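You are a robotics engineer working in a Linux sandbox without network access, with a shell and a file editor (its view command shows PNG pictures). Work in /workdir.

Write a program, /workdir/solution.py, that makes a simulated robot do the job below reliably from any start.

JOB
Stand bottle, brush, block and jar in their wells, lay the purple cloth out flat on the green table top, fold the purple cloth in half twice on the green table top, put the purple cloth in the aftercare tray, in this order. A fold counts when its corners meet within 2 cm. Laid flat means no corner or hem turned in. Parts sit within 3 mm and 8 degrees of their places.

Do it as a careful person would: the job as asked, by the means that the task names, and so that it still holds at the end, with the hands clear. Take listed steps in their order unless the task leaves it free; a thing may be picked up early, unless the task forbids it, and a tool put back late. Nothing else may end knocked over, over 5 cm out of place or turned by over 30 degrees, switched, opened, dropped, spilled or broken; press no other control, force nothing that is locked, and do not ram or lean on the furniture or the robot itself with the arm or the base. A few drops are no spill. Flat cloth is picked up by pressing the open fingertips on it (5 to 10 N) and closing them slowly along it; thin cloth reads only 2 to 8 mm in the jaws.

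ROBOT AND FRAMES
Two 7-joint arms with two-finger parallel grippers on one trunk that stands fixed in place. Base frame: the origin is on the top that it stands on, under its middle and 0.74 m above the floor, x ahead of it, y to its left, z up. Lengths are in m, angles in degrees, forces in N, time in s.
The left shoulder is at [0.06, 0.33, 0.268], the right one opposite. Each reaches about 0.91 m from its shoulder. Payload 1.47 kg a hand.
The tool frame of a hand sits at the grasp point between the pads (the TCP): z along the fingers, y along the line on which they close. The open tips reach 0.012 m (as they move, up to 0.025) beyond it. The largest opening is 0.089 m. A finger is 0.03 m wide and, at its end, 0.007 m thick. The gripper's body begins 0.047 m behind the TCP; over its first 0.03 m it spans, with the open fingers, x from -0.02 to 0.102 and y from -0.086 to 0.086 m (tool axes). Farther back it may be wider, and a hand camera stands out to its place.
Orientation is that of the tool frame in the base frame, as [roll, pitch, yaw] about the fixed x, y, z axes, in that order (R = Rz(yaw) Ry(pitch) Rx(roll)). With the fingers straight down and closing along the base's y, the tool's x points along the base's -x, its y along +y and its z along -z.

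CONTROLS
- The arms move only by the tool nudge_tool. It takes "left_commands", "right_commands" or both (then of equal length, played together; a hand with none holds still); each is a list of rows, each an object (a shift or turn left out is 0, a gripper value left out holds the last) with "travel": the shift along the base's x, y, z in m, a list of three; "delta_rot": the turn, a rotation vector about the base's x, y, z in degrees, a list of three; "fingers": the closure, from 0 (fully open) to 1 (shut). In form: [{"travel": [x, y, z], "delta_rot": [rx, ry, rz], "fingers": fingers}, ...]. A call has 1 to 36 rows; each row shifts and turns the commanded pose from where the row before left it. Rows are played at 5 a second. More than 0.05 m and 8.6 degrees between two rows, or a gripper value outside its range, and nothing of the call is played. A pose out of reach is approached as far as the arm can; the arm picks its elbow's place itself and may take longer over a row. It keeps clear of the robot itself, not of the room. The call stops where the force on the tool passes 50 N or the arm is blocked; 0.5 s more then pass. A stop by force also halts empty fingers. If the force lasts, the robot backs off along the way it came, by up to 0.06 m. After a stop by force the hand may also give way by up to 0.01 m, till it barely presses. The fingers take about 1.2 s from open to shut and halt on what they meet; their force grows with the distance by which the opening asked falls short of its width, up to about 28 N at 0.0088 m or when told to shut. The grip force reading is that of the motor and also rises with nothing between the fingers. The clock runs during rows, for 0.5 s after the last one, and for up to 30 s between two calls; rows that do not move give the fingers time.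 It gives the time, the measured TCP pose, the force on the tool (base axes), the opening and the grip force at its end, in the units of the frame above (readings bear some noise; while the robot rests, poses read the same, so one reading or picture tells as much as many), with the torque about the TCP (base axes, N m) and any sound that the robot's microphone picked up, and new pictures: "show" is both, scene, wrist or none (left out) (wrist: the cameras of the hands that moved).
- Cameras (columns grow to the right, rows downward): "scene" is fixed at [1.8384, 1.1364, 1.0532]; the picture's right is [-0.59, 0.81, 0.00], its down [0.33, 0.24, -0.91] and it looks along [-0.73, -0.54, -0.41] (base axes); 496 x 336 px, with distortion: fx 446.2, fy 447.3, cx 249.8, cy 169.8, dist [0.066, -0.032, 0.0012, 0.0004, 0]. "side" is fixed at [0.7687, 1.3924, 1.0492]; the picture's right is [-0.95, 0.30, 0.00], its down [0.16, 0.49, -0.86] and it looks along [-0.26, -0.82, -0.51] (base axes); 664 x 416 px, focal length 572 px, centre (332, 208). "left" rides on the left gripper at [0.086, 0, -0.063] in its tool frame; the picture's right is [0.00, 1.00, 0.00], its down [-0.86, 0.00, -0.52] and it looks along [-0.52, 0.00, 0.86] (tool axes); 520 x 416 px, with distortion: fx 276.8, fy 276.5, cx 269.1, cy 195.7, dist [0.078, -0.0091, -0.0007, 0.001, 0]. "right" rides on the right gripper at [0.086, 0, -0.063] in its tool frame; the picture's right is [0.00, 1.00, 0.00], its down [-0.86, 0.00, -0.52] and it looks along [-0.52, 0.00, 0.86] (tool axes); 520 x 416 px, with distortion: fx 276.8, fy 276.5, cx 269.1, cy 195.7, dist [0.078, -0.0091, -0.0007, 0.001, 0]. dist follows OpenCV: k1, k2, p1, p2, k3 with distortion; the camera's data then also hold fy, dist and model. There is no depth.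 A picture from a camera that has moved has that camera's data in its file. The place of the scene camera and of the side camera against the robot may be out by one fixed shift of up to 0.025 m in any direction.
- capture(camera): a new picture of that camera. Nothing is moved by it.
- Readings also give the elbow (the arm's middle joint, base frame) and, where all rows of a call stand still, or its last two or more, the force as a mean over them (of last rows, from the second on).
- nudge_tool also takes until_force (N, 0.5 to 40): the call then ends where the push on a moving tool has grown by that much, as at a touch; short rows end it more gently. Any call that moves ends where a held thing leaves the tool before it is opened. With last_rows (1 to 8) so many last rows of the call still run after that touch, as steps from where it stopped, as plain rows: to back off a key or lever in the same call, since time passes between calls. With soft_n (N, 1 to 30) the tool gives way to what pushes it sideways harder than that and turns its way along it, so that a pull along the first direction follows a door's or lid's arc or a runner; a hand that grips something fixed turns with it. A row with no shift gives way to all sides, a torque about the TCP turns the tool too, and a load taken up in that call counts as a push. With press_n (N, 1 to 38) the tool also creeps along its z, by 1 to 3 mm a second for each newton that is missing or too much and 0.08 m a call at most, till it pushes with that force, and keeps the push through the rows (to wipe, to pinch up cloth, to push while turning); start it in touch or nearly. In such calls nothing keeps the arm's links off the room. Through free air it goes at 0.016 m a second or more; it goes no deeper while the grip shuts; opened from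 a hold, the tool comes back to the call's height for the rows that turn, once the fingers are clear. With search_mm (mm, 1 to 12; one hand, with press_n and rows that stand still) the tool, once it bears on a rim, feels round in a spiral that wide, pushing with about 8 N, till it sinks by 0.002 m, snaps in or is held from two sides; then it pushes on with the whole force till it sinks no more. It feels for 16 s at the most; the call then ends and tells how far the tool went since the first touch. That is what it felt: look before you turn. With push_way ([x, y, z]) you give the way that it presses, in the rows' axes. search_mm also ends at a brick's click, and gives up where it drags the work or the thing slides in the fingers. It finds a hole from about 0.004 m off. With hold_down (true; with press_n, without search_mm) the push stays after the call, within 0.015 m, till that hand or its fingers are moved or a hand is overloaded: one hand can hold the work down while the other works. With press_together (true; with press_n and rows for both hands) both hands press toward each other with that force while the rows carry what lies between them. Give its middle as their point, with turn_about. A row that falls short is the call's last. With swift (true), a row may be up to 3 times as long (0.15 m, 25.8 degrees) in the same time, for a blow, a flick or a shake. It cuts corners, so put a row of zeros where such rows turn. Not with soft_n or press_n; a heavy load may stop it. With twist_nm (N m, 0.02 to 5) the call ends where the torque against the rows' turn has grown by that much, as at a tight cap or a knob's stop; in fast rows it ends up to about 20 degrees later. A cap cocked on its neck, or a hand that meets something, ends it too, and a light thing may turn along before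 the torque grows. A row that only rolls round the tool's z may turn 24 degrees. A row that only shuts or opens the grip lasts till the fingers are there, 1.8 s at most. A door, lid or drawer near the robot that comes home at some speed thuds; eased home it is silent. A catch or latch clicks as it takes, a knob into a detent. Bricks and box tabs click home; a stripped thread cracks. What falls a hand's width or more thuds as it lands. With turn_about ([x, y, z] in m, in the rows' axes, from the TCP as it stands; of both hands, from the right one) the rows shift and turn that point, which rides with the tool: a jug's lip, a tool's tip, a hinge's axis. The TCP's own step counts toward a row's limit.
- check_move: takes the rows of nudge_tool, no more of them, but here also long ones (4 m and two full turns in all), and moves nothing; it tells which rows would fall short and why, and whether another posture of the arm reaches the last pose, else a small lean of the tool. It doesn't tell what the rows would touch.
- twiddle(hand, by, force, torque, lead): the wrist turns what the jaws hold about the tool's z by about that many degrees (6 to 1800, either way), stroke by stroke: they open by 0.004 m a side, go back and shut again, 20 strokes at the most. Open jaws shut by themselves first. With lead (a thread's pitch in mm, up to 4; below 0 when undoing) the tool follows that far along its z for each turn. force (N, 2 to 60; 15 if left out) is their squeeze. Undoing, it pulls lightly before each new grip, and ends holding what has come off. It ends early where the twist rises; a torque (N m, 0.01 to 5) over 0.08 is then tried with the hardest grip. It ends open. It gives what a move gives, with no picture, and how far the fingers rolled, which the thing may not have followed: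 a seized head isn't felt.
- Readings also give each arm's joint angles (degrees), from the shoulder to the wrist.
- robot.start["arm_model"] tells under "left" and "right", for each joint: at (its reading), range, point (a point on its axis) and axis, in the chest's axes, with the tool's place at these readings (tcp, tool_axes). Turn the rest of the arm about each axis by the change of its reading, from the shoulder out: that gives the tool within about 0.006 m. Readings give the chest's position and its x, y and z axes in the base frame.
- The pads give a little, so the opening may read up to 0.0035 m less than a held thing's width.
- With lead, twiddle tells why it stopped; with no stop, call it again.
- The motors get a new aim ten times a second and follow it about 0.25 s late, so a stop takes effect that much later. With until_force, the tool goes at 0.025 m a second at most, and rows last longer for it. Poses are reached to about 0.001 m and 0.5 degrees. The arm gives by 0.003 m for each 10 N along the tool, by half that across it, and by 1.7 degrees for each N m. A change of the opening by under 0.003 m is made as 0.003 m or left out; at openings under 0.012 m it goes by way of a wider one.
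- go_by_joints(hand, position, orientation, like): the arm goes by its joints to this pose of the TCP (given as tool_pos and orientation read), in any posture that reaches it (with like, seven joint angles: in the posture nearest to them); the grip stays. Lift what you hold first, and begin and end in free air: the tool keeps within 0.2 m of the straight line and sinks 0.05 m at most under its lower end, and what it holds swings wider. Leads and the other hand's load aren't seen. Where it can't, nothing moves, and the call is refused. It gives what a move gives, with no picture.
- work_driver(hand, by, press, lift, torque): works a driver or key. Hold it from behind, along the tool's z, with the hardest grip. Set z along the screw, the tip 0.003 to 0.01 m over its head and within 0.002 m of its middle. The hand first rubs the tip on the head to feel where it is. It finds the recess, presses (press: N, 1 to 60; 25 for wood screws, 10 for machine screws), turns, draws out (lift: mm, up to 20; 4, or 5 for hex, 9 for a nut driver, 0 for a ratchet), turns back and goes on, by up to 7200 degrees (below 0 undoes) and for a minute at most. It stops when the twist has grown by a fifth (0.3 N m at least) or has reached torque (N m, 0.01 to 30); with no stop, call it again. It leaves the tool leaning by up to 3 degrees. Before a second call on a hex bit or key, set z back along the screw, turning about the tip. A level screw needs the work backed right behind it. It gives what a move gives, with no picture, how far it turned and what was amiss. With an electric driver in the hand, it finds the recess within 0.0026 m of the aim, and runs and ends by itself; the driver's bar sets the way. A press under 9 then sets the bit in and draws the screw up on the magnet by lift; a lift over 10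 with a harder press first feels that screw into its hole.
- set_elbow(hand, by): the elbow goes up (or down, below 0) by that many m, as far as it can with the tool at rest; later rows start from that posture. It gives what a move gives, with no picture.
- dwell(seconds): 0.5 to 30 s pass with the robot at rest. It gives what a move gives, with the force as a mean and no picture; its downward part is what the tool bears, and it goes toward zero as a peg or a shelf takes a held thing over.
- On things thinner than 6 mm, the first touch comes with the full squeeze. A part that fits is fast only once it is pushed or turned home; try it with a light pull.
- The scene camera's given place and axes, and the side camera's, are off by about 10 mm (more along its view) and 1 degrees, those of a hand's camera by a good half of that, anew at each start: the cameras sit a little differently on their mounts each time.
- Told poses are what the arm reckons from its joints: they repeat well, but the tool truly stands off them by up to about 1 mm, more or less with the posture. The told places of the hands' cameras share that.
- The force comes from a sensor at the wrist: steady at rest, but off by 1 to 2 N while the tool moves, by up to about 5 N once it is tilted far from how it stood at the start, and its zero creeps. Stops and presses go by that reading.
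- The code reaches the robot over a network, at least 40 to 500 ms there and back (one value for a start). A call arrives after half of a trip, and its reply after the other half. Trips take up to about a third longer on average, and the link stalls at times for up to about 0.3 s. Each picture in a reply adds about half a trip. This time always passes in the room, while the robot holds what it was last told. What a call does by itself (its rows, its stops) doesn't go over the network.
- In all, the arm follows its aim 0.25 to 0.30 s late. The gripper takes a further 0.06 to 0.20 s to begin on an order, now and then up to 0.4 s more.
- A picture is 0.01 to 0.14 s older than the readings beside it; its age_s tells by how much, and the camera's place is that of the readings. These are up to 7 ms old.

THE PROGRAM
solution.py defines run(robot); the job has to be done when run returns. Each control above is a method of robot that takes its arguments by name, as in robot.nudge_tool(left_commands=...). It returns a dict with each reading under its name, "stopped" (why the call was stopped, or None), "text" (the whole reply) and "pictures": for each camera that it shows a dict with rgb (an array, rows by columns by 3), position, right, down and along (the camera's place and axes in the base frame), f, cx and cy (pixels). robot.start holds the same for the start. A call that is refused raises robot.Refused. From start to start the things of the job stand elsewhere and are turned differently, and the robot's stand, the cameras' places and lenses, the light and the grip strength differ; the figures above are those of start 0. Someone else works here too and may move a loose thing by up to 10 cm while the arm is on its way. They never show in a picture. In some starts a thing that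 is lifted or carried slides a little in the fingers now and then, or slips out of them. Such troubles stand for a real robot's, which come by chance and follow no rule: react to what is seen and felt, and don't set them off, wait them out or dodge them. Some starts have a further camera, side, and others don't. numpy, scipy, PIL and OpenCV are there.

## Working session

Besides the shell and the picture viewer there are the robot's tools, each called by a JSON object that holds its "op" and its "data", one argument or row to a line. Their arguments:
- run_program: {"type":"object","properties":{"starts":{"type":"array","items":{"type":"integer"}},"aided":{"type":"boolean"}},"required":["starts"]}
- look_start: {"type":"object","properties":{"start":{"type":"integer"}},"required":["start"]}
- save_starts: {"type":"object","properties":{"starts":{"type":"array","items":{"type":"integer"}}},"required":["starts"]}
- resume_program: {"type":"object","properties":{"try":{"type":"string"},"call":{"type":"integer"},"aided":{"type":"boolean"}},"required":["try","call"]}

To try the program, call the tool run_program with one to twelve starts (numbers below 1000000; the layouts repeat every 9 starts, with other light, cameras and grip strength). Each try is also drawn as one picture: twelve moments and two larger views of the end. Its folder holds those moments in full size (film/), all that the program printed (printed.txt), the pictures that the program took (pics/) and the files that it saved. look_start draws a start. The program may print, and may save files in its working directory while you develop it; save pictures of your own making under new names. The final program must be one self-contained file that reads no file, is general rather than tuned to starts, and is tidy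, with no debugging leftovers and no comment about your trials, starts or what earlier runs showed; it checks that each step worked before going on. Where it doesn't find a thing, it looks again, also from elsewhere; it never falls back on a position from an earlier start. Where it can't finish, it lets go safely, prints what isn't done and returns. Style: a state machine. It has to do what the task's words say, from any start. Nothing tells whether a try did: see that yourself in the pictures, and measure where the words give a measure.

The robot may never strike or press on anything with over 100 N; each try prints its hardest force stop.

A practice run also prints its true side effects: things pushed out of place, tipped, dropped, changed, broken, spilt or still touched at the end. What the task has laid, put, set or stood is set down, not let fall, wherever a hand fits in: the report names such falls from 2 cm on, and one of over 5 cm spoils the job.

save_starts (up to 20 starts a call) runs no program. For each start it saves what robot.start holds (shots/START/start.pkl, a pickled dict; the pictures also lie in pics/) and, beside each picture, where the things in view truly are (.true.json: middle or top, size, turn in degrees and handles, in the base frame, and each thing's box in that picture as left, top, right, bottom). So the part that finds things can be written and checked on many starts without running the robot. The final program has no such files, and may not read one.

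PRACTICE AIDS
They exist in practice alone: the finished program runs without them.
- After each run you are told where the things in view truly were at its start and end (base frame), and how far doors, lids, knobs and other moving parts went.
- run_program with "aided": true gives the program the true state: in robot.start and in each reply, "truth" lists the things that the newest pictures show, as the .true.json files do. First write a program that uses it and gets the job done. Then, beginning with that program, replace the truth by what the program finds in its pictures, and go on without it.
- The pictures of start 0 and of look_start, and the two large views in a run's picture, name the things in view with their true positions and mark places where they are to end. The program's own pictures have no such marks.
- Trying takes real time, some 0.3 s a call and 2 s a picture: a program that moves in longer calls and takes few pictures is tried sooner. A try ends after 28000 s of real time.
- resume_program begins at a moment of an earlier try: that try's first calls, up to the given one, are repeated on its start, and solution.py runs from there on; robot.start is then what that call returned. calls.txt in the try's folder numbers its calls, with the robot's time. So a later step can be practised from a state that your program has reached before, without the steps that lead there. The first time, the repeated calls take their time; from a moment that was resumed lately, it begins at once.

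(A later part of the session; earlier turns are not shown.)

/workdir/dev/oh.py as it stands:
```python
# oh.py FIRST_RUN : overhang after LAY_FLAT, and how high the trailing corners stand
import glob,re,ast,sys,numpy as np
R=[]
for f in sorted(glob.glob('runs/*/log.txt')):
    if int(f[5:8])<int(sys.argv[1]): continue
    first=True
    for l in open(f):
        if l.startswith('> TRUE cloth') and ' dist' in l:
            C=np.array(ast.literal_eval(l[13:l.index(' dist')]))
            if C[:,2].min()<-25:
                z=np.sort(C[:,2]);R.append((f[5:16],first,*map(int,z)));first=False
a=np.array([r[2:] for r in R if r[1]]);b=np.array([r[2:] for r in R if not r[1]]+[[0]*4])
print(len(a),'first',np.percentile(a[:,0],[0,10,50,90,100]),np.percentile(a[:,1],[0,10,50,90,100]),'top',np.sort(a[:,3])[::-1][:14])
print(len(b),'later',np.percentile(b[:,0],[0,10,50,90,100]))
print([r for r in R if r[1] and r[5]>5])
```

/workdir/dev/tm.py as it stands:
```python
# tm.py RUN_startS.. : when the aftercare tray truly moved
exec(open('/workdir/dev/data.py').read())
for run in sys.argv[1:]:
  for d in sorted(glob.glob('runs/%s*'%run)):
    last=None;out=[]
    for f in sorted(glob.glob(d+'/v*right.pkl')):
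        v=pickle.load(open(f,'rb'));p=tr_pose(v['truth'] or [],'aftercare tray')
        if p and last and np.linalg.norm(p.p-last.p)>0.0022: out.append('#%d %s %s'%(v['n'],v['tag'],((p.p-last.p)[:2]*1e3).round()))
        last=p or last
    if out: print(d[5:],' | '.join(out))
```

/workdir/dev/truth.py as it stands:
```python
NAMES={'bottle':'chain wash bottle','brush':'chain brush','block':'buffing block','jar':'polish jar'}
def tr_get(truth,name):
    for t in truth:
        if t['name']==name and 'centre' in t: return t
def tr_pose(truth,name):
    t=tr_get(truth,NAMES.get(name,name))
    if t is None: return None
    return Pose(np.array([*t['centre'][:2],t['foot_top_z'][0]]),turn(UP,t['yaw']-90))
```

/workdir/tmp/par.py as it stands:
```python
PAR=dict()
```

{"op": "run_program", "data": {
  "starts": [93,94,95,96,97,98,99,100,101,105,107,114],
  "aided": true
}}

```text
start 93: the program ran to its end; ended at 556 s after 240 calls; force stops 0; side effects: none; picture: runs/090_start93/film.png
truly, at the start (base frame, m): aftercare tray middle [0.369, -0.384, 0.014], turned 89.0 degrees; chain wash bottle middle [0.346, -0.155, 0.04], turned 124.0 degrees; chain brush middle [0.2, -0.131, 0.038], turned 78.0 degrees; buffing block middle [0.333, -0.235, 0.03], turned 71.0 degrees; polish jar middle [0.481, -0.157, 0.021], turned 67.0 degrees; purple cloth middle [0.341, 0.231, 0.015], its own corners [[0.459, 0.183, 0.006], [0.465, 0.319, 0.023], [0.198, 0.301, 0.006], [0.205, 0.143, 0.007]], 60% lying open; green table top top [0.185, -0.072, 0.0], turned -90.0 degrees; aftercare tray top [0.401, -0.384, 0.004], turned -91.0 degrees; wooden tray middle [0.303, 0.222, 0.009], turned 91.0 degrees
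truly, at the end (base frame, m): aftercare tray middle [0.369, -0.384, 0.014], turned 89.0 degrees; chain wash bottle middle [0.276, -0.451, 0.044], turned 124.0 degrees; chain brush middle [0.277, -0.409, 0.042], turned 32.0 degrees; buffing block middle [0.277, -0.371, 0.034], turned 89.0 degrees; polish jar middle [0.278, -0.321, 0.025], turned 49.0 degrees; purple cloth middle [0.407, -0.389, 0.008], its own corners [[0.342, -0.319, 0.007], [0.345, -0.316, 0.009], [0.342, -0.326, 0.01], [0.347, -0.321, 0.005]], 27% lying open; green table top top [0.185, -0.072, 0.0], turned -90.0 degrees; aftercare tray top [0.401, -0.385, 0.004], turned -91.0 degrees; wooden tray middle [0.303, 0.222, 0.009], turned 91.0 degrees; battery pack middle [0.27, 0.468, 0.025], turned 90.0 degrees; red lead middle [0.385, 0.538, 0.003]; yellow lead middle [0.465, 0.538, 0.003]; lens stand middle [0.269, 0.57, 0.055], turned 90.0 degrees

start 94: the program ran to its end; ended at 515 s after 209 calls; force stops 0; side effects: none; picture: runs/090_start94/film.png
truly, at the start (base frame, m): aftercare tray middle [0.339, -0.39, 0.014], turned 84.0 degrees; chain wash bottle middle [0.207, -0.148, 0.04], turned 53.0 degrees; chain brush middle [0.245, -0.201, 0.038], turned 113.0 degrees; buffing block middle [0.321, -0.172, 0.03], turned 81.0 degrees; polish jar middle [0.432, -0.148, 0.021], turned 116.0 degrees; purple cloth middle [0.341, 0.232, 0.013], its own corners [[0.452, 0.19, 0.009], [0.468, 0.327, 0.003], [0.196, 0.3, 0.001], [0.204, 0.144, 0.007]], 61% lying open; green table top top [0.185, -0.072, 0.0], turned -90.0 degrees; aftercare tray top [0.371, -0.393, 0.004], turned -96.0 degrees; wooden tray middle [0.271, 0.138, 0.009], turned 94.0 degrees
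truly, at the end (base frame, m): aftercare tray middle [0.339, -0.394, 0.014], turned 84.0 degrees; chain wash bottle middle [0.24, -0.451, 0.044], turned 51.0 degrees; chain brush middle [0.244, -0.409, 0.042], turned 68.0 degrees; buffing block middle [0.249, -0.371, 0.034], turned 84.0 degrees; polish jar middle [0.254, -0.324, 0.025], turned 116.0 degrees; purple cloth middle [0.377, -0.399, 0.008], its own corners [[0.312, -0.327, 0.007], [0.325, -0.322, 0.008], [0.323, -0.329, 0.011], [0.316, -0.329, 0.005]], 27% lying open; green table top top [0.185, -0.072, 0.0], turned -90.0 degrees; aftercare tray top [0.371, -0.397, 0.004], turned -96.0 degrees; wooden tray middle [0.271, 0.138, 0.009], turned 94.0 degrees; battery pack middle [0.27, 0.468, 0.025], turned 90.0 degrees; red lead middle [0.385, 0.538, 0.003]; yellow lead middle [0.465, 0.538, 0.003]; lens stand middle [0.269, 0.57, 0.055], turned 90.0 degrees

start 95: the program ran to its end; ended at 518 s after 214 calls; force stops 0; side effects: none; picture: runs/090_start95/film.png
truly, at the start (base frame, m): aftercare tray middle [0.379, -0.384, 0.014], turned 90.0 degrees; chain wash bottle middle [0.257, -0.12, 0.04], turned 106.0 degrees; chain brush middle [0.313, -0.132, 0.038], turned 110.0 degrees; buffing block middle [0.405, -0.221, 0.03], turned 89.0 degrees; polish jar middle [0.464, -0.135, 0.021], turned 109.0 degrees; purple cloth middle [0.341, 0.23, 0.014], its own corners [[0.463, 0.172, 0.006], [0.462, 0.318, 0.006], [0.196, 0.299, 0.008], [0.204, 0.143, 0.007]], 60% lying open; green table top top [0.185, -0.072, 0.0], turned -90.0 degrees; aftercare tray top [0.411, -0.384, 0.004], turned -90.0 degrees; wooden tray middle [0.338, 0.216, 0.009], turned 93.0 degrees
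truly, at the end (base frame, m): aftercare tray middle [0.378, -0.385, 0.014], turned 88.0 degrees; chain wash bottle middle [0.283, -0.45, 0.044], turned 105.0 degrees; chain brush middle [0.285, -0.408, 0.042], turned 108.0 degrees; buffing block middle [0.286, -0.37, 0.034], turned 87.0 degrees; polish jar middle [0.287, -0.321, 0.025], turned 109.0 degrees; purple cloth middle [0.418, -0.389, 0.008], its own corners [[0.352, -0.319, 0.007], [0.361, -0.313, 0.009], [0.356, -0.322, 0.01], [0.358, -0.32, 0.005]], 27% lying open; green table top top [0.185, -0.072, 0.0], turned -90.0 degrees; aftercare tray top [0.41, -0.386, 0.004], turned -92.0 degrees; wooden tray middle [0.338, 0.216, 0.009], turned 93.0 degrees; battery pack middle [0.27, 0.468, 0.025], turned 90.0 degrees; red lead middle [0.385, 0.538, 0.003]; yellow lead middle [0.465, 0.538, 0.003]; lens stand middle [0.269, 0.57, 0.055], turned 90.0 degrees

start 96: the program ran to its end; ended at 563 s after 226 calls; force stops 0; side effects: none; picture: runs/090_start96/film.png
truly, at the start (base frame, m): aftercare tray middle [0.378, -0.396, 0.014], turned 88.0 degrees; chain wash bottle middle [0.306, -0.148, 0.04], turned 52.0 degrees; chain brush middle [0.245, -0.127, 0.038], turned 65.0 degrees; buffing block middle [0.349, -0.235, 0.03], turned 117.0 degrees; polish jar middle [0.416, -0.135, 0.021], turned 98.0 degrees; purple cloth middle [0.341, 0.235, 0.011], its own corners [[0.455, 0.157, 0.001], [0.467, 0.328, 0.003], [0.196, 0.299, 0.001], [0.208, 0.145, 0.006]], 61% lying open; green table top top [0.185, -0.072, 0.0], turned -90.0 degrees; aftercare tray top [0.41, -0.398, 0.004], turned -92.0 degrees; wooden tray middle [0.277, 0.115, 0.009], turned 70.0 degrees
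truly, at the end (base frame, m): aftercare tray middle [0.378, -0.398, 0.014], turned 86.0 degrees; chain wash bottle middle [0.282, -0.459, 0.044], turned 50.0 degrees; chain brush middle [0.284, -0.416, 0.042], turned 43.0 degrees; buffing block middle [0.286, -0.38, 0.034], turned 86.0 degrees; polish jar middle [0.29, -0.33, 0.025], turned 98.0 degrees; purple cloth middle [0.417, -0.396, 0.008], its own corners [[0.349, -0.326, 0.007], [0.36, -0.32, 0.01], [0.357, -0.331, 0.01], [0.355, -0.329, 0.005]], 27% lying open; green table top top [0.185, -0.072, 0.0], turned -90.0 degrees; aftercare tray top [0.41, -0.4, 0.004], turned -94.0 degrees; wooden tray middle [0.282, 0.152, 0.009], turned 79.0 degrees; battery pack middle [0.27, 0.468, 0.025], turned 90.0 degrees; red lead middle [0.385, 0.538, 0.003]; yellow lead middle [0.465, 0.538, 0.003]; lens stand middle [0.269, 0.57, 0.055], turned 90.0 degrees

start 97: the program ran to its end; ended at 510 s after 226 calls; force stops 0; side effects: none; picture: runs/090_start97/film.png
truly, at the start (base frame, m): aftercare tray middle [0.372, -0.402, 0.014], turned 93.0 degrees; chain wash bottle middle [0.273, -0.257, 0.04], turned 66.0 degrees; chain brush middle [0.23, -0.166, 0.038], turned 57.0 degrees; buffing block middle [0.356, -0.131, 0.03], turned 54.0 degrees; polish jar middle [0.493, -0.118, 0.021], turned 116.0 degrees; purple cloth middle [0.341, 0.233, 0.011], its own corners [[0.443, 0.186, 0.003], [0.467, 0.328, 0.003], [0.196, 0.299, 0.001], [0.204, 0.145, 0.007]], 61% lying open; green table top top [0.185, -0.072, 0.0], turned -90.0 degrees; aftercare tray top [0.404, -0.4, 0.004], turned -87.0 degrees; wooden tray middle [0.262, 0.129, 0.009], turned 84.0 degrees
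truly, at the end (base frame, m): aftercare tray middle [0.372, -0.402, 0.014], turned 93.0 degrees; chain wash bottle middle [0.283, -0.475, 0.044], turned 66.0 degrees; chain brush middle [0.281, -0.432, 0.042], turned 12.0 degrees; buffing block middle [0.279, -0.395, 0.034], turned 92.0 degrees; polish jar middle [0.278, -0.346, 0.025], turned 116.0 degrees; purple cloth middle [0.411, -0.401, 0.008], its own corners [[0.342, -0.336, 0.008], [0.344, -0.333, 0.009], [0.341, -0.343, 0.011], [0.345, -0.338, 0.005]], 28% lying open; green table top top [0.185, -0.072, 0.0], turned -90.0 degrees; aftercare tray top [0.404, -0.401, 0.004], turned -87.0 degrees; wooden tray middle [0.262, 0.129, 0.009], turned 84.0 degrees; battery pack middle [0.27, 0.468, 0.025], turned 90.0 degrees; red lead middle [0.385, 0.538, 0.003]; yellow lead middle [0.465, 0.538, 0.003]; lens stand middle [0.269, 0.57, 0.055], turned 90.0 degrees

start 98: the program ran to its end; ended at 468 s after 229 calls; force stops 0; side effects: none; picture: runs/090_start98/film.png
truly, at the start (base frame, m): aftercare tray middle [0.301, -0.399, 0.014], turned 85.0 degrees; chain wash bottle middle [0.176, -0.23, 0.04], turned 62.0 degrees; chain brush middle [0.257, -0.221, 0.038], turned 96.0 degrees; buffing block middle [0.328, -0.251, 0.03], turned 90.0 degrees; polish jar middle [0.472, -0.19, 0.021], turned 129.0 degrees; purple cloth middle [0.341, 0.238, 0.01], its own corners [[0.447, 0.18, 0.001], [0.468, 0.328, 0.003], [0.196, 0.3, 0.001], [0.207, 0.143, 0.007]], 61% lying open; green table top top [0.185, -0.072, 0.0], turned -90.0 degrees; aftercare tray top [0.333, -0.401, 0.004], turned -95.0 degrees; wooden tray middle [0.272, 0.119, 0.009], turned 103.0 degrees
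truly, at the end (base frame, m): aftercare tray middle [0.301, -0.4, 0.014], turned 86.0 degrees; chain wash bottle middle [0.204, -0.46, 0.044], turned 63.0 degrees; chain brush middle [0.207, -0.418, 0.042], turned 51.0 degrees; buffing block middle [0.209, -0.381, 0.034], turned 85.0 degrees; polish jar middle [0.214, -0.332, 0.025], turned 129.0 degrees; purple cloth middle [0.337, -0.404, 0.008], its own corners [[0.271, -0.335, 0.007], [0.276, -0.33, 0.009], [0.274, -0.339, 0.01], [0.278, -0.337, 0.005]], 27% lying open; green table top top [0.185, -0.072, 0.0], turned -90.0 degrees; aftercare tray top [0.333, -0.402, 0.004], turned -94.0 degrees; wooden tray middle [0.272, 0.139, 0.009], turned 98.0 degrees; battery pack middle [0.27, 0.468, 0.025], turned 90.0 degrees; red lead middle [0.385, 0.538, 0.003]; yellow lead middle [0.465, 0.538, 0.003]; lens stand middle [0.269, 0.57, 0.055], turned 90.0 degrees

start 99: the program ran to its end; ended at 655 s after 273 calls; force stops 0; side effects: none; picture: runs/090_start99/film.png
truly, at the start (base frame, m): aftercare tray middle [0.339, -0.394, 0.014], turned 86.0 degrees; chain wash bottle middle [0.187, -0.213, 0.04], turned 103.0 degrees; chain brush middle [0.267, -0.153, 0.038], turned 98.0 degrees; buffing block middle [0.357, -0.254, 0.03], turned 100.0 degrees; polish jar middle [0.466, -0.194, 0.021], turned 91.0 degrees; purple cloth middle [0.341, 0.231, 0.013], its own corners [[0.457, 0.168, 0.001], [0.467, 0.327, 0.003], [0.196, 0.3, 0.001], [0.206, 0.143, 0.007]], 62% lying open; green table top top [0.185, -0.073, 0.0], turned -90.0 degrees; aftercare tray top [0.371, -0.396, 0.004], turned -94.0 degrees; wooden tray middle [0.228, 0.145, 0.009], turned 85.0 degrees
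truly, at the end (base frame, m): aftercare tray middle [0.338, -0.395, 0.014], turned 85.0 degrees; chain wash bottle middle [0.24, -0.454, 0.044], turned 102.0 degrees; chain brush middle [0.244, -0.412, 0.042], turned 78.0 degrees; buffing block middle [0.248, -0.374, 0.034], turned 85.0 degrees; polish jar middle [0.251, -0.327, 0.025], turned 91.0 degrees; purple cloth middle [0.374, -0.403, 0.008], its own corners [[0.308, -0.332, 0.007], [0.316, -0.329, 0.009], [0.315, -0.338, 0.011], [0.313, -0.336, 0.005]], 27% lying open; green table top top [0.185, -0.073, 0.0], turned -90.0 degrees; aftercare tray top [0.37, -0.398, 0.004], turned -95.0 degrees; wooden tray middle [0.228, 0.145, 0.009], turned 85.0 degrees; battery pack middle [0.27, 0.468, 0.025], turned 90.0 degrees; red lead middle [0.385, 0.538, 0.003]; yellow lead middle [0.465, 0.538, 0.003]; lens stand middle [0.269, 0.57, 0.055], turned 90.0 degrees

start 100: the program ran to its end; ended at 585 s after 221 calls; force stops 0; side effects: none; picture: runs/090_start100/film.png
truly, at the start (base frame, m): aftercare tray middle [0.288, -0.376, 0.014], turned 89.0 degrees; chain wash bottle middle [0.164, -0.109, 0.04], turned 126.0 degrees; chain brush middle [0.238, -0.128, 0.038], turned 94.0 degrees; buffing block middle [0.415, -0.167, 0.03], turned 61.0 degrees; polish jar middle [0.486, -0.286, 0.021], turned 66.0 degrees; purple cloth middle [0.341, 0.232, 0.012], its own corners [[0.458, 0.135, 0.026], [0.464, 0.327, 0.003], [0.195, 0.302, 0.001], [0.205, 0.142, 0.007]], 63% lying open; green table top top [0.185, -0.072, 0.0], turned -90.0 degrees; aftercare tray top [0.32, -0.376, 0.004], turned -91.0 degrees; wooden tray middle [0.299, 0.153, 0.009], turned 81.0 degrees
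truly, at the end (base frame, m): aftercare tray middle [0.287, -0.377, 0.014], turned 88.0 degrees; chain wash bottle middle [0.194, -0.442, 0.044], turned 125.0 degrees; chain brush middle [0.194, -0.399, 0.042], turned 75.0 degrees; buffing block middle [0.196, -0.363, 0.034], turned 88.0 degrees; polish jar middle [0.197, -0.314, 0.025], turned 66.0 degrees; purple cloth middle [0.326, -0.381, 0.008], its own corners [[0.254, -0.315, 0.008], [0.266, -0.309, 0.009], [0.265, -0.317, 0.011], [0.26, -0.317, 0.005]], 27% lying open; green table top top [0.185, -0.072, 0.0], turned -90.0 degrees; aftercare tray top [0.319, -0.378, 0.004], turned -92.0 degrees; wooden tray middle [0.299, 0.153, 0.009], turned 81.0 degrees; battery pack middle [0.27, 0.468, 0.025], turned 90.0 degrees; red lead middle [0.385, 0.538, 0.003]; yellow lead middle [0.465, 0.538, 0.003]; lens stand middle [0.269, 0.57, 0.055], turned 90.0 degrees

start 101: the program ran to its end; ended at 678 s after 310 calls; force stops 0; side effects: none; picture: runs/090_start101/film.png
truly, at the start (base frame, m): aftercare tray middle [0.357, -0.382, 0.014], turned 88.0 degrees; chain wash bottle middle [0.359, -0.16, 0.04], turned 76.0 degrees; chain brush middle [0.26, -0.176, 0.038], turned 77.0 degrees; buffing block middle [0.353, -0.112, 0.03], turned 113.0 degrees; polish jar middle [0.442, -0.112, 0.021], turned 86.0 degrees; purple cloth middle [0.341, 0.232, 0.013], its own corners [[0.453, 0.169, 0.001], [0.467, 0.329, 0.003], [0.196, 0.301, 0.001], [0.205, 0.143, 0.007]], 61% lying open; green table top top [0.185, -0.072, 0.0], turned -90.0 degrees; aftercare tray top [0.389, -0.383, 0.004], turned -92.0 degrees; wooden tray middle [0.245, 0.145, 0.009], turned 82.0 degrees
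truly, at the end (base frame, m): aftercare tray middle [0.357, -0.385, 0.014], turned 86.0 degrees; chain wash bottle middle [0.261, -0.446, 0.044], turned 73.0 degrees; chain brush middle [0.263, -0.404, 0.042], turned 150.0 degrees; buffing block middle [0.266, -0.367, 0.034], turned 85.0 degrees; polish jar middle [0.269, -0.318, 0.025], turned 83.0 degrees; purple cloth middle [0.394, -0.393, 0.008], its own corners [[0.331, -0.322, 0.007], [0.333, -0.317, 0.009], [0.332, -0.328, 0.01], [0.334, -0.323, 0.005]], 27% lying open; green table top top [0.185, -0.072, 0.0], turned -90.0 degrees; aftercare tray top [0.389, -0.388, 0.004], turned -94.0 degrees; wooden tray middle [0.245, 0.145, 0.009], turned 82.0 degrees; battery pack middle [0.27, 0.468, 0.025], turned 90.0 degrees; red lead middle [0.385, 0.538, 0.003]; yellow lead middle [0.465, 0.538, 0.003]; lens stand middle [0.269, 0.57, 0.055], turned 90.0 degrees

start 105: the program ran to its end; ended at 490 s after 220 calls; force stops 0; side effects: none; picture: runs/090_start105/film.png
truly, at the start (base frame, m): aftercare tray middle [0.378, -0.397, 0.014], turned 88.0 degrees; chain wash bottle middle [0.306, -0.148, 0.04], turned 52.0 degrees; chain brush middle [0.245, -0.127, 0.038], turned 65.0 degrees; buffing block middle [0.349, -0.235, 0.03], turned 117.0 degrees; polish jar middle [0.416, -0.135, 0.021], turned 98.0 degrees; purple cloth middle [0.341, 0.235, 0.011], its own corners [[0.455, 0.157, 0.001], [0.467, 0.328, 0.003], [0.196, 0.299, 0.001], [0.208, 0.145, 0.006]], 61% lying open; green table top top [0.185, -0.073, 0.0], turned -90.0 degrees; aftercare tray top [0.41, -0.398, 0.004], turned -92.0 degrees; wooden tray middle [0.277, 0.115, 0.009], turned 70.0 degrees
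truly, at the end (base frame, m): aftercare tray middle [0.378, -0.398, 0.014], turned 86.0 degrees; chain wash bottle middle [0.281, -0.459, 0.044], turned 50.0 degrees; chain brush middle [0.284, -0.417, 0.042], turned 43.0 degrees; buffing block middle [0.287, -0.379, 0.034], turned 86.0 degrees; polish jar middle [0.29, -0.332, 0.025], turned 97.0 degrees; purple cloth middle [0.415, -0.402, 0.008], its own corners [[0.352, -0.33, 0.007], [0.355, -0.327, 0.009], [0.353, -0.335, 0.01], [0.355, -0.333, 0.005]], 27% lying open; green table top top [0.185, -0.073, 0.0], turned -90.0 degrees; aftercare tray top [0.41, -0.4, 0.004], turned -94.0 degrees; wooden tray middle [0.282, 0.152, 0.009], turned 79.0 degrees; battery pack middle [0.27, 0.468, 0.025], turned 90.0 degrees; red lead middle [0.385, 0.538, 0.003]; yellow lead middle [0.465, 0.538, 0.003]; lens stand middle [0.269, 0.57, 0.055], turned 90.0 degrees

start 107: the program ran to its end; ended at 525 s after 226 calls; force stops 0; side effects: none; picture: runs/090_start107/film.png
truly, at the start (base frame, m): aftercare tray middle [0.301, -0.399, 0.014], turned 85.0 degrees; chain wash bottle middle [0.176, -0.23, 0.04], turned 62.0 degrees; chain brush middle [0.257, -0.221, 0.038], turned 96.0 degrees; buffing block middle [0.328, -0.251, 0.03], turned 90.0 degrees; polish jar middle [0.472, -0.19, 0.021], turned 129.0 degrees; purple cloth middle [0.341, 0.238, 0.01], its own corners [[0.447, 0.18, 0.001], [0.468, 0.328, 0.003], [0.196, 0.3, 0.001], [0.207, 0.143, 0.007]], 61% lying open; green table top top [0.185, -0.072, 0.0], turned -90.0 degrees; aftercare tray top [0.333, -0.401, 0.004], turned -95.0 degrees; wooden tray middle [0.272, 0.119, 0.009], turned 103.0 degrees
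truly, at the end (base frame, m): aftercare tray middle [0.301, -0.4, 0.014], turned 85.0 degrees; chain wash bottle middle [0.205, -0.46, 0.044], turned 62.0 degrees; chain brush middle [0.207, -0.417, 0.042], turned 51.0 degrees; buffing block middle [0.21, -0.381, 0.034], turned 85.0 degrees; polish jar middle [0.215, -0.331, 0.025], turned 128.0 degrees; purple cloth middle [0.341, -0.406, 0.008], its own corners [[0.276, -0.335, 0.007], [0.288, -0.328, 0.009], [0.284, -0.337, 0.01], [0.279, -0.337, 0.005]], 27% lying open; green table top top [0.185, -0.072, 0.0], turned -90.0 degrees; aftercare tray top [0.333, -0.402, 0.004], turned -95.0 degrees; wooden tray middle [0.272, 0.139, 0.009], turned 98.0 degrees; battery pack middle [0.27, 0.468, 0.025], turned 90.0 degrees; red lead middle [0.385, 0.538, 0.003]; yellow lead middle [0.465, 0.538, 0.003]; lens stand middle [0.269, 0.57, 0.055], turned 90.0 degrees

start 114: the program ran to its end; ended at 548 s after 249 calls; force stops 0; side effects: none; picture: runs/090_start114/film.png
truly, at the start (base frame, m): aftercare tray middle [0.378, -0.397, 0.014], turned 88.0 degrees; chain wash bottle middle [0.306, -0.148, 0.04], turned 52.0 degrees; chain brush middle [0.245, -0.127, 0.038], turned 65.0 degrees; buffing block middle [0.349, -0.235, 0.03], turned 117.0 degrees; polish jar middle [0.416, -0.135, 0.021], turned 98.0 degrees; purple cloth middle [0.341, 0.235, 0.011], its own corners [[0.455, 0.157, 0.001], [0.467, 0.328, 0.003], [0.196, 0.299, 0.001], [0.208, 0.145, 0.006]], 61% lying open; green table top top [0.185, -0.073, 0.0], turned -90.0 degrees; aftercare tray top [0.41, -0.398, 0.004], turned -92.0 degrees; wooden tray middle [0.277, 0.115, 0.009], turned 70.0 degrees
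truly, at the end (base frame, m): aftercare tray middle [0.376, -0.397, 0.014], turned 88.0 degrees; chain wash bottle middle [0.282, -0.462, 0.044], turned 53.0 degrees; chain brush middle [0.284, -0.42, 0.042], turned 45.0 degrees; buffing block middle [0.285, -0.382, 0.034], turned 88.0 degrees; polish jar middle [0.287, -0.333, 0.025], turned 103.0 degrees; purple cloth middle [0.414, -0.395, 0.008], its own corners [[0.346, -0.326, 0.008], [0.352, -0.322, 0.009], [0.35, -0.331, 0.01], [0.351, -0.329, 0.005]], 27% lying open; green table top top [0.185, -0.073, 0.0], turned -90.0 degrees; aftercare tray top [0.408, -0.399, 0.004], turned -92.0 degrees; wooden tray middle [0.282, 0.155, 0.009], turned 79.0 degrees; battery pack middle [0.27, 0.468, 0.025], turned 90.0 degrees; red lead middle [0.385, 0.538, 0.003]; yellow lead middle [0.465, 0.538, 0.003]; lens stand middle [0.269, 0.57, 0.055], turned 90.0 degrees
```

```bash
cd /workdir && tail -3 tmp/rl.txt | cut -c1-200; python3 dev/sum.py 090 | cut -c1-200; python3 dev/oh.py 90; python3 dev/tm.py 090
```

```text
147 bot m26 g61 t15 17s | bru m24 g15 t15 3s | blo m26 g77 t15 0s | jar m29 g58 t0 1s
148 bot m25 g26 t15 1s | bru m21 g82 t15 2s | blo m34 g46 t15 0s | jar m22 g75 t0 1s
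149 bot m25 g22 t15 6s | bru m27 g33 t15 2s | blo m34 g35 t15 0s | jar m27 g75 t0 1s
090_start100 L1 Srgsrgsrgsrgsf.MD.L.P.1.h.(6)2.h.(14)Tc(13)!
090_start101 L2 SrgsrgXfrgdfrgsrgXfrgdfrgsrgXfrgsf.MD.L.P.1.h.(3)2.h.(13)Tc(11)!
      3 x CARRY_PART: stopped in row 5 (right hand): the held thing left the tool; the commanded pose is now
090_start105 L6 Srgsrgsrgsrgsf.M.MD.L.P.1.h.(6)2.h.(11)Tc(8)!
090_start107 L8 Srgsrgsrgsrgsf.M.MD.L.P.1.h.(5)2.h.(15)Tc(14)!
090_start114 L6 SrgsrgsrgsrgXfrgsf.M.MD.L.P.1.h.(6)2.h.h.(11)Tc(9)!
      1 x GRIP_PART: the fingers did not close on the jar
090_start93 L3 SrgsrgsrgsrgXfrXfrgsf.MD.L.P.1.h.(6)2.h.(11)Tc(10)!
      1 x CARRY_PART: stopped in row 5 (right hand): the held thing left the tool; the commanded pose is now
      1 x REACH_PART: the jar is not where it was
090_start94 L4 Srgsrgsrgsrgsf.MD.L.P.1.h.(5)2.h.(13)Tc(14)!
090_start95 L5 Srgsrgsrgsrgsf.MD.L.P.1.h.(6)2.h.(13)Tc(11)!
090_start96 L6 Srgsrgsrgsrgsf.M.MD.L.P.1.h.(5)2.h.h.(16)Tc(13)!
090_start97 L7 Srgsrgsrgsrgsf.MD.L.P.1.hX.(23)2.h.(25)Tc(11)!
      1 x SHIFT_CLOTH: stopped in row 4 (right hand): the held thing left the tool; the commanded pose is no
090_start98 L8 Srgsrgsrgsrgsf.M.MD.L.P.1.h.(9)2.h.(10)Tc(9)!
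090_start99 L0 Srgsrgsrgsrgsf.MD.L.P.L.P.1.h.(24)2.h.(23)Tc(10)!
12 first [-81.  -68.9 -67.  -55.1 -54. ] [-74.  -66.9 -59.  -40.4 -37. ] top [23 21  6  6  5  4  4  4  4  3  3  2]
2 later [-69.  -62.1 -34.5  -6.9   0. ]
[('090_start10', True, -67, -56, 4, 6), ('090_start97', True, -66, -66, 2, 21), ('090_start98', True, -69, -66, 2, 6), ('090_start99', True, -56, -39, 1, 23)]
090_start101 #144 CHECK_PART [-1. -2.]
090_start114 #65 CHECK_PART [-2. -1.]
090_start94 #82 CHECK_PART [-1. -2.]
090_start99 #86 CHECK_PART [-2. -1.]
```

```bash
cd /workdir && ls src dev && wc -l src/*.py && cat dev/build.py && cat dev/j.sh
```

```text
dev:
b.sh
base0.py
build.py
c.sh
cam0.py
cl.py
clothlib.py
data.py
drop.py
evalp.py
f1.py
f2.py
fm.py
g.sh
geo.py
j.sh
kin0.py
last.sh
log.py
mont.py
multi.sh
off.py
oh.py
pk.py
prep.py
rl.py
sheet.py
split.py
sub.py
sum.py
sw.py
t_c1.py
t_c2.py
t_c3.py
t_c4.py
t_c5.py
t_c6.py
t_c7.py
t_d1.py
t_d2.py
t_d3.py
t_d4.py
t_e1.py
t_e2.py
t_f1.py
t_f2.py
t_f3.py
t_f4.py
t_f5.py
t_f6.py
t_g1.py
t_g2.py
t_h1.py
t_k1.py
t_l1.py
t_l2.py
t_m1.py
t_n1.py
t_n2.py
t_n3.py
t_p1.py
t_parts.py
t_s1.py
t_w1.py
tm.py
trace.py
truth.py
zoom.py

src:
a_head.py
b_arm.py
c_rig.py
d_view.py
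e_shapes.py
f_things.py
g_plan.py
h_cloth.py
i_fold.py
l_scene.py
m_job.py
   137 src/a_head.py
   205 src/b_arm.py
   336 src/c_rig.py
   127 src/d_view.py
   227 src/e_shapes.py
   232 src/f_things.py
   181 src/g_plan.py
   118 src/h_cloth.py
   183 src/i_fold.py
   132 src/l_scene.py
   438 src/m_job.py
  2316 total
import sys,glob
s=''.join(open(f).read() for f in sorted(glob.glob('/workdir/src/*.py')))
for f in sys.argv[1:]: s+='\n\n'+open(f).read()
open('/workdir/solution.py','w').write(s.rstrip()+'\n')
#!/bin/bash
cd /workdir; echo "PAR=dict($1)" > tmp/par.py; shift; python3 dev/build.py tmp/par.py dev/log.py dev/truth.py dev/trace.py "$@"; python3 -c "import ast;ast.parse(open('solution.py').read())"
```

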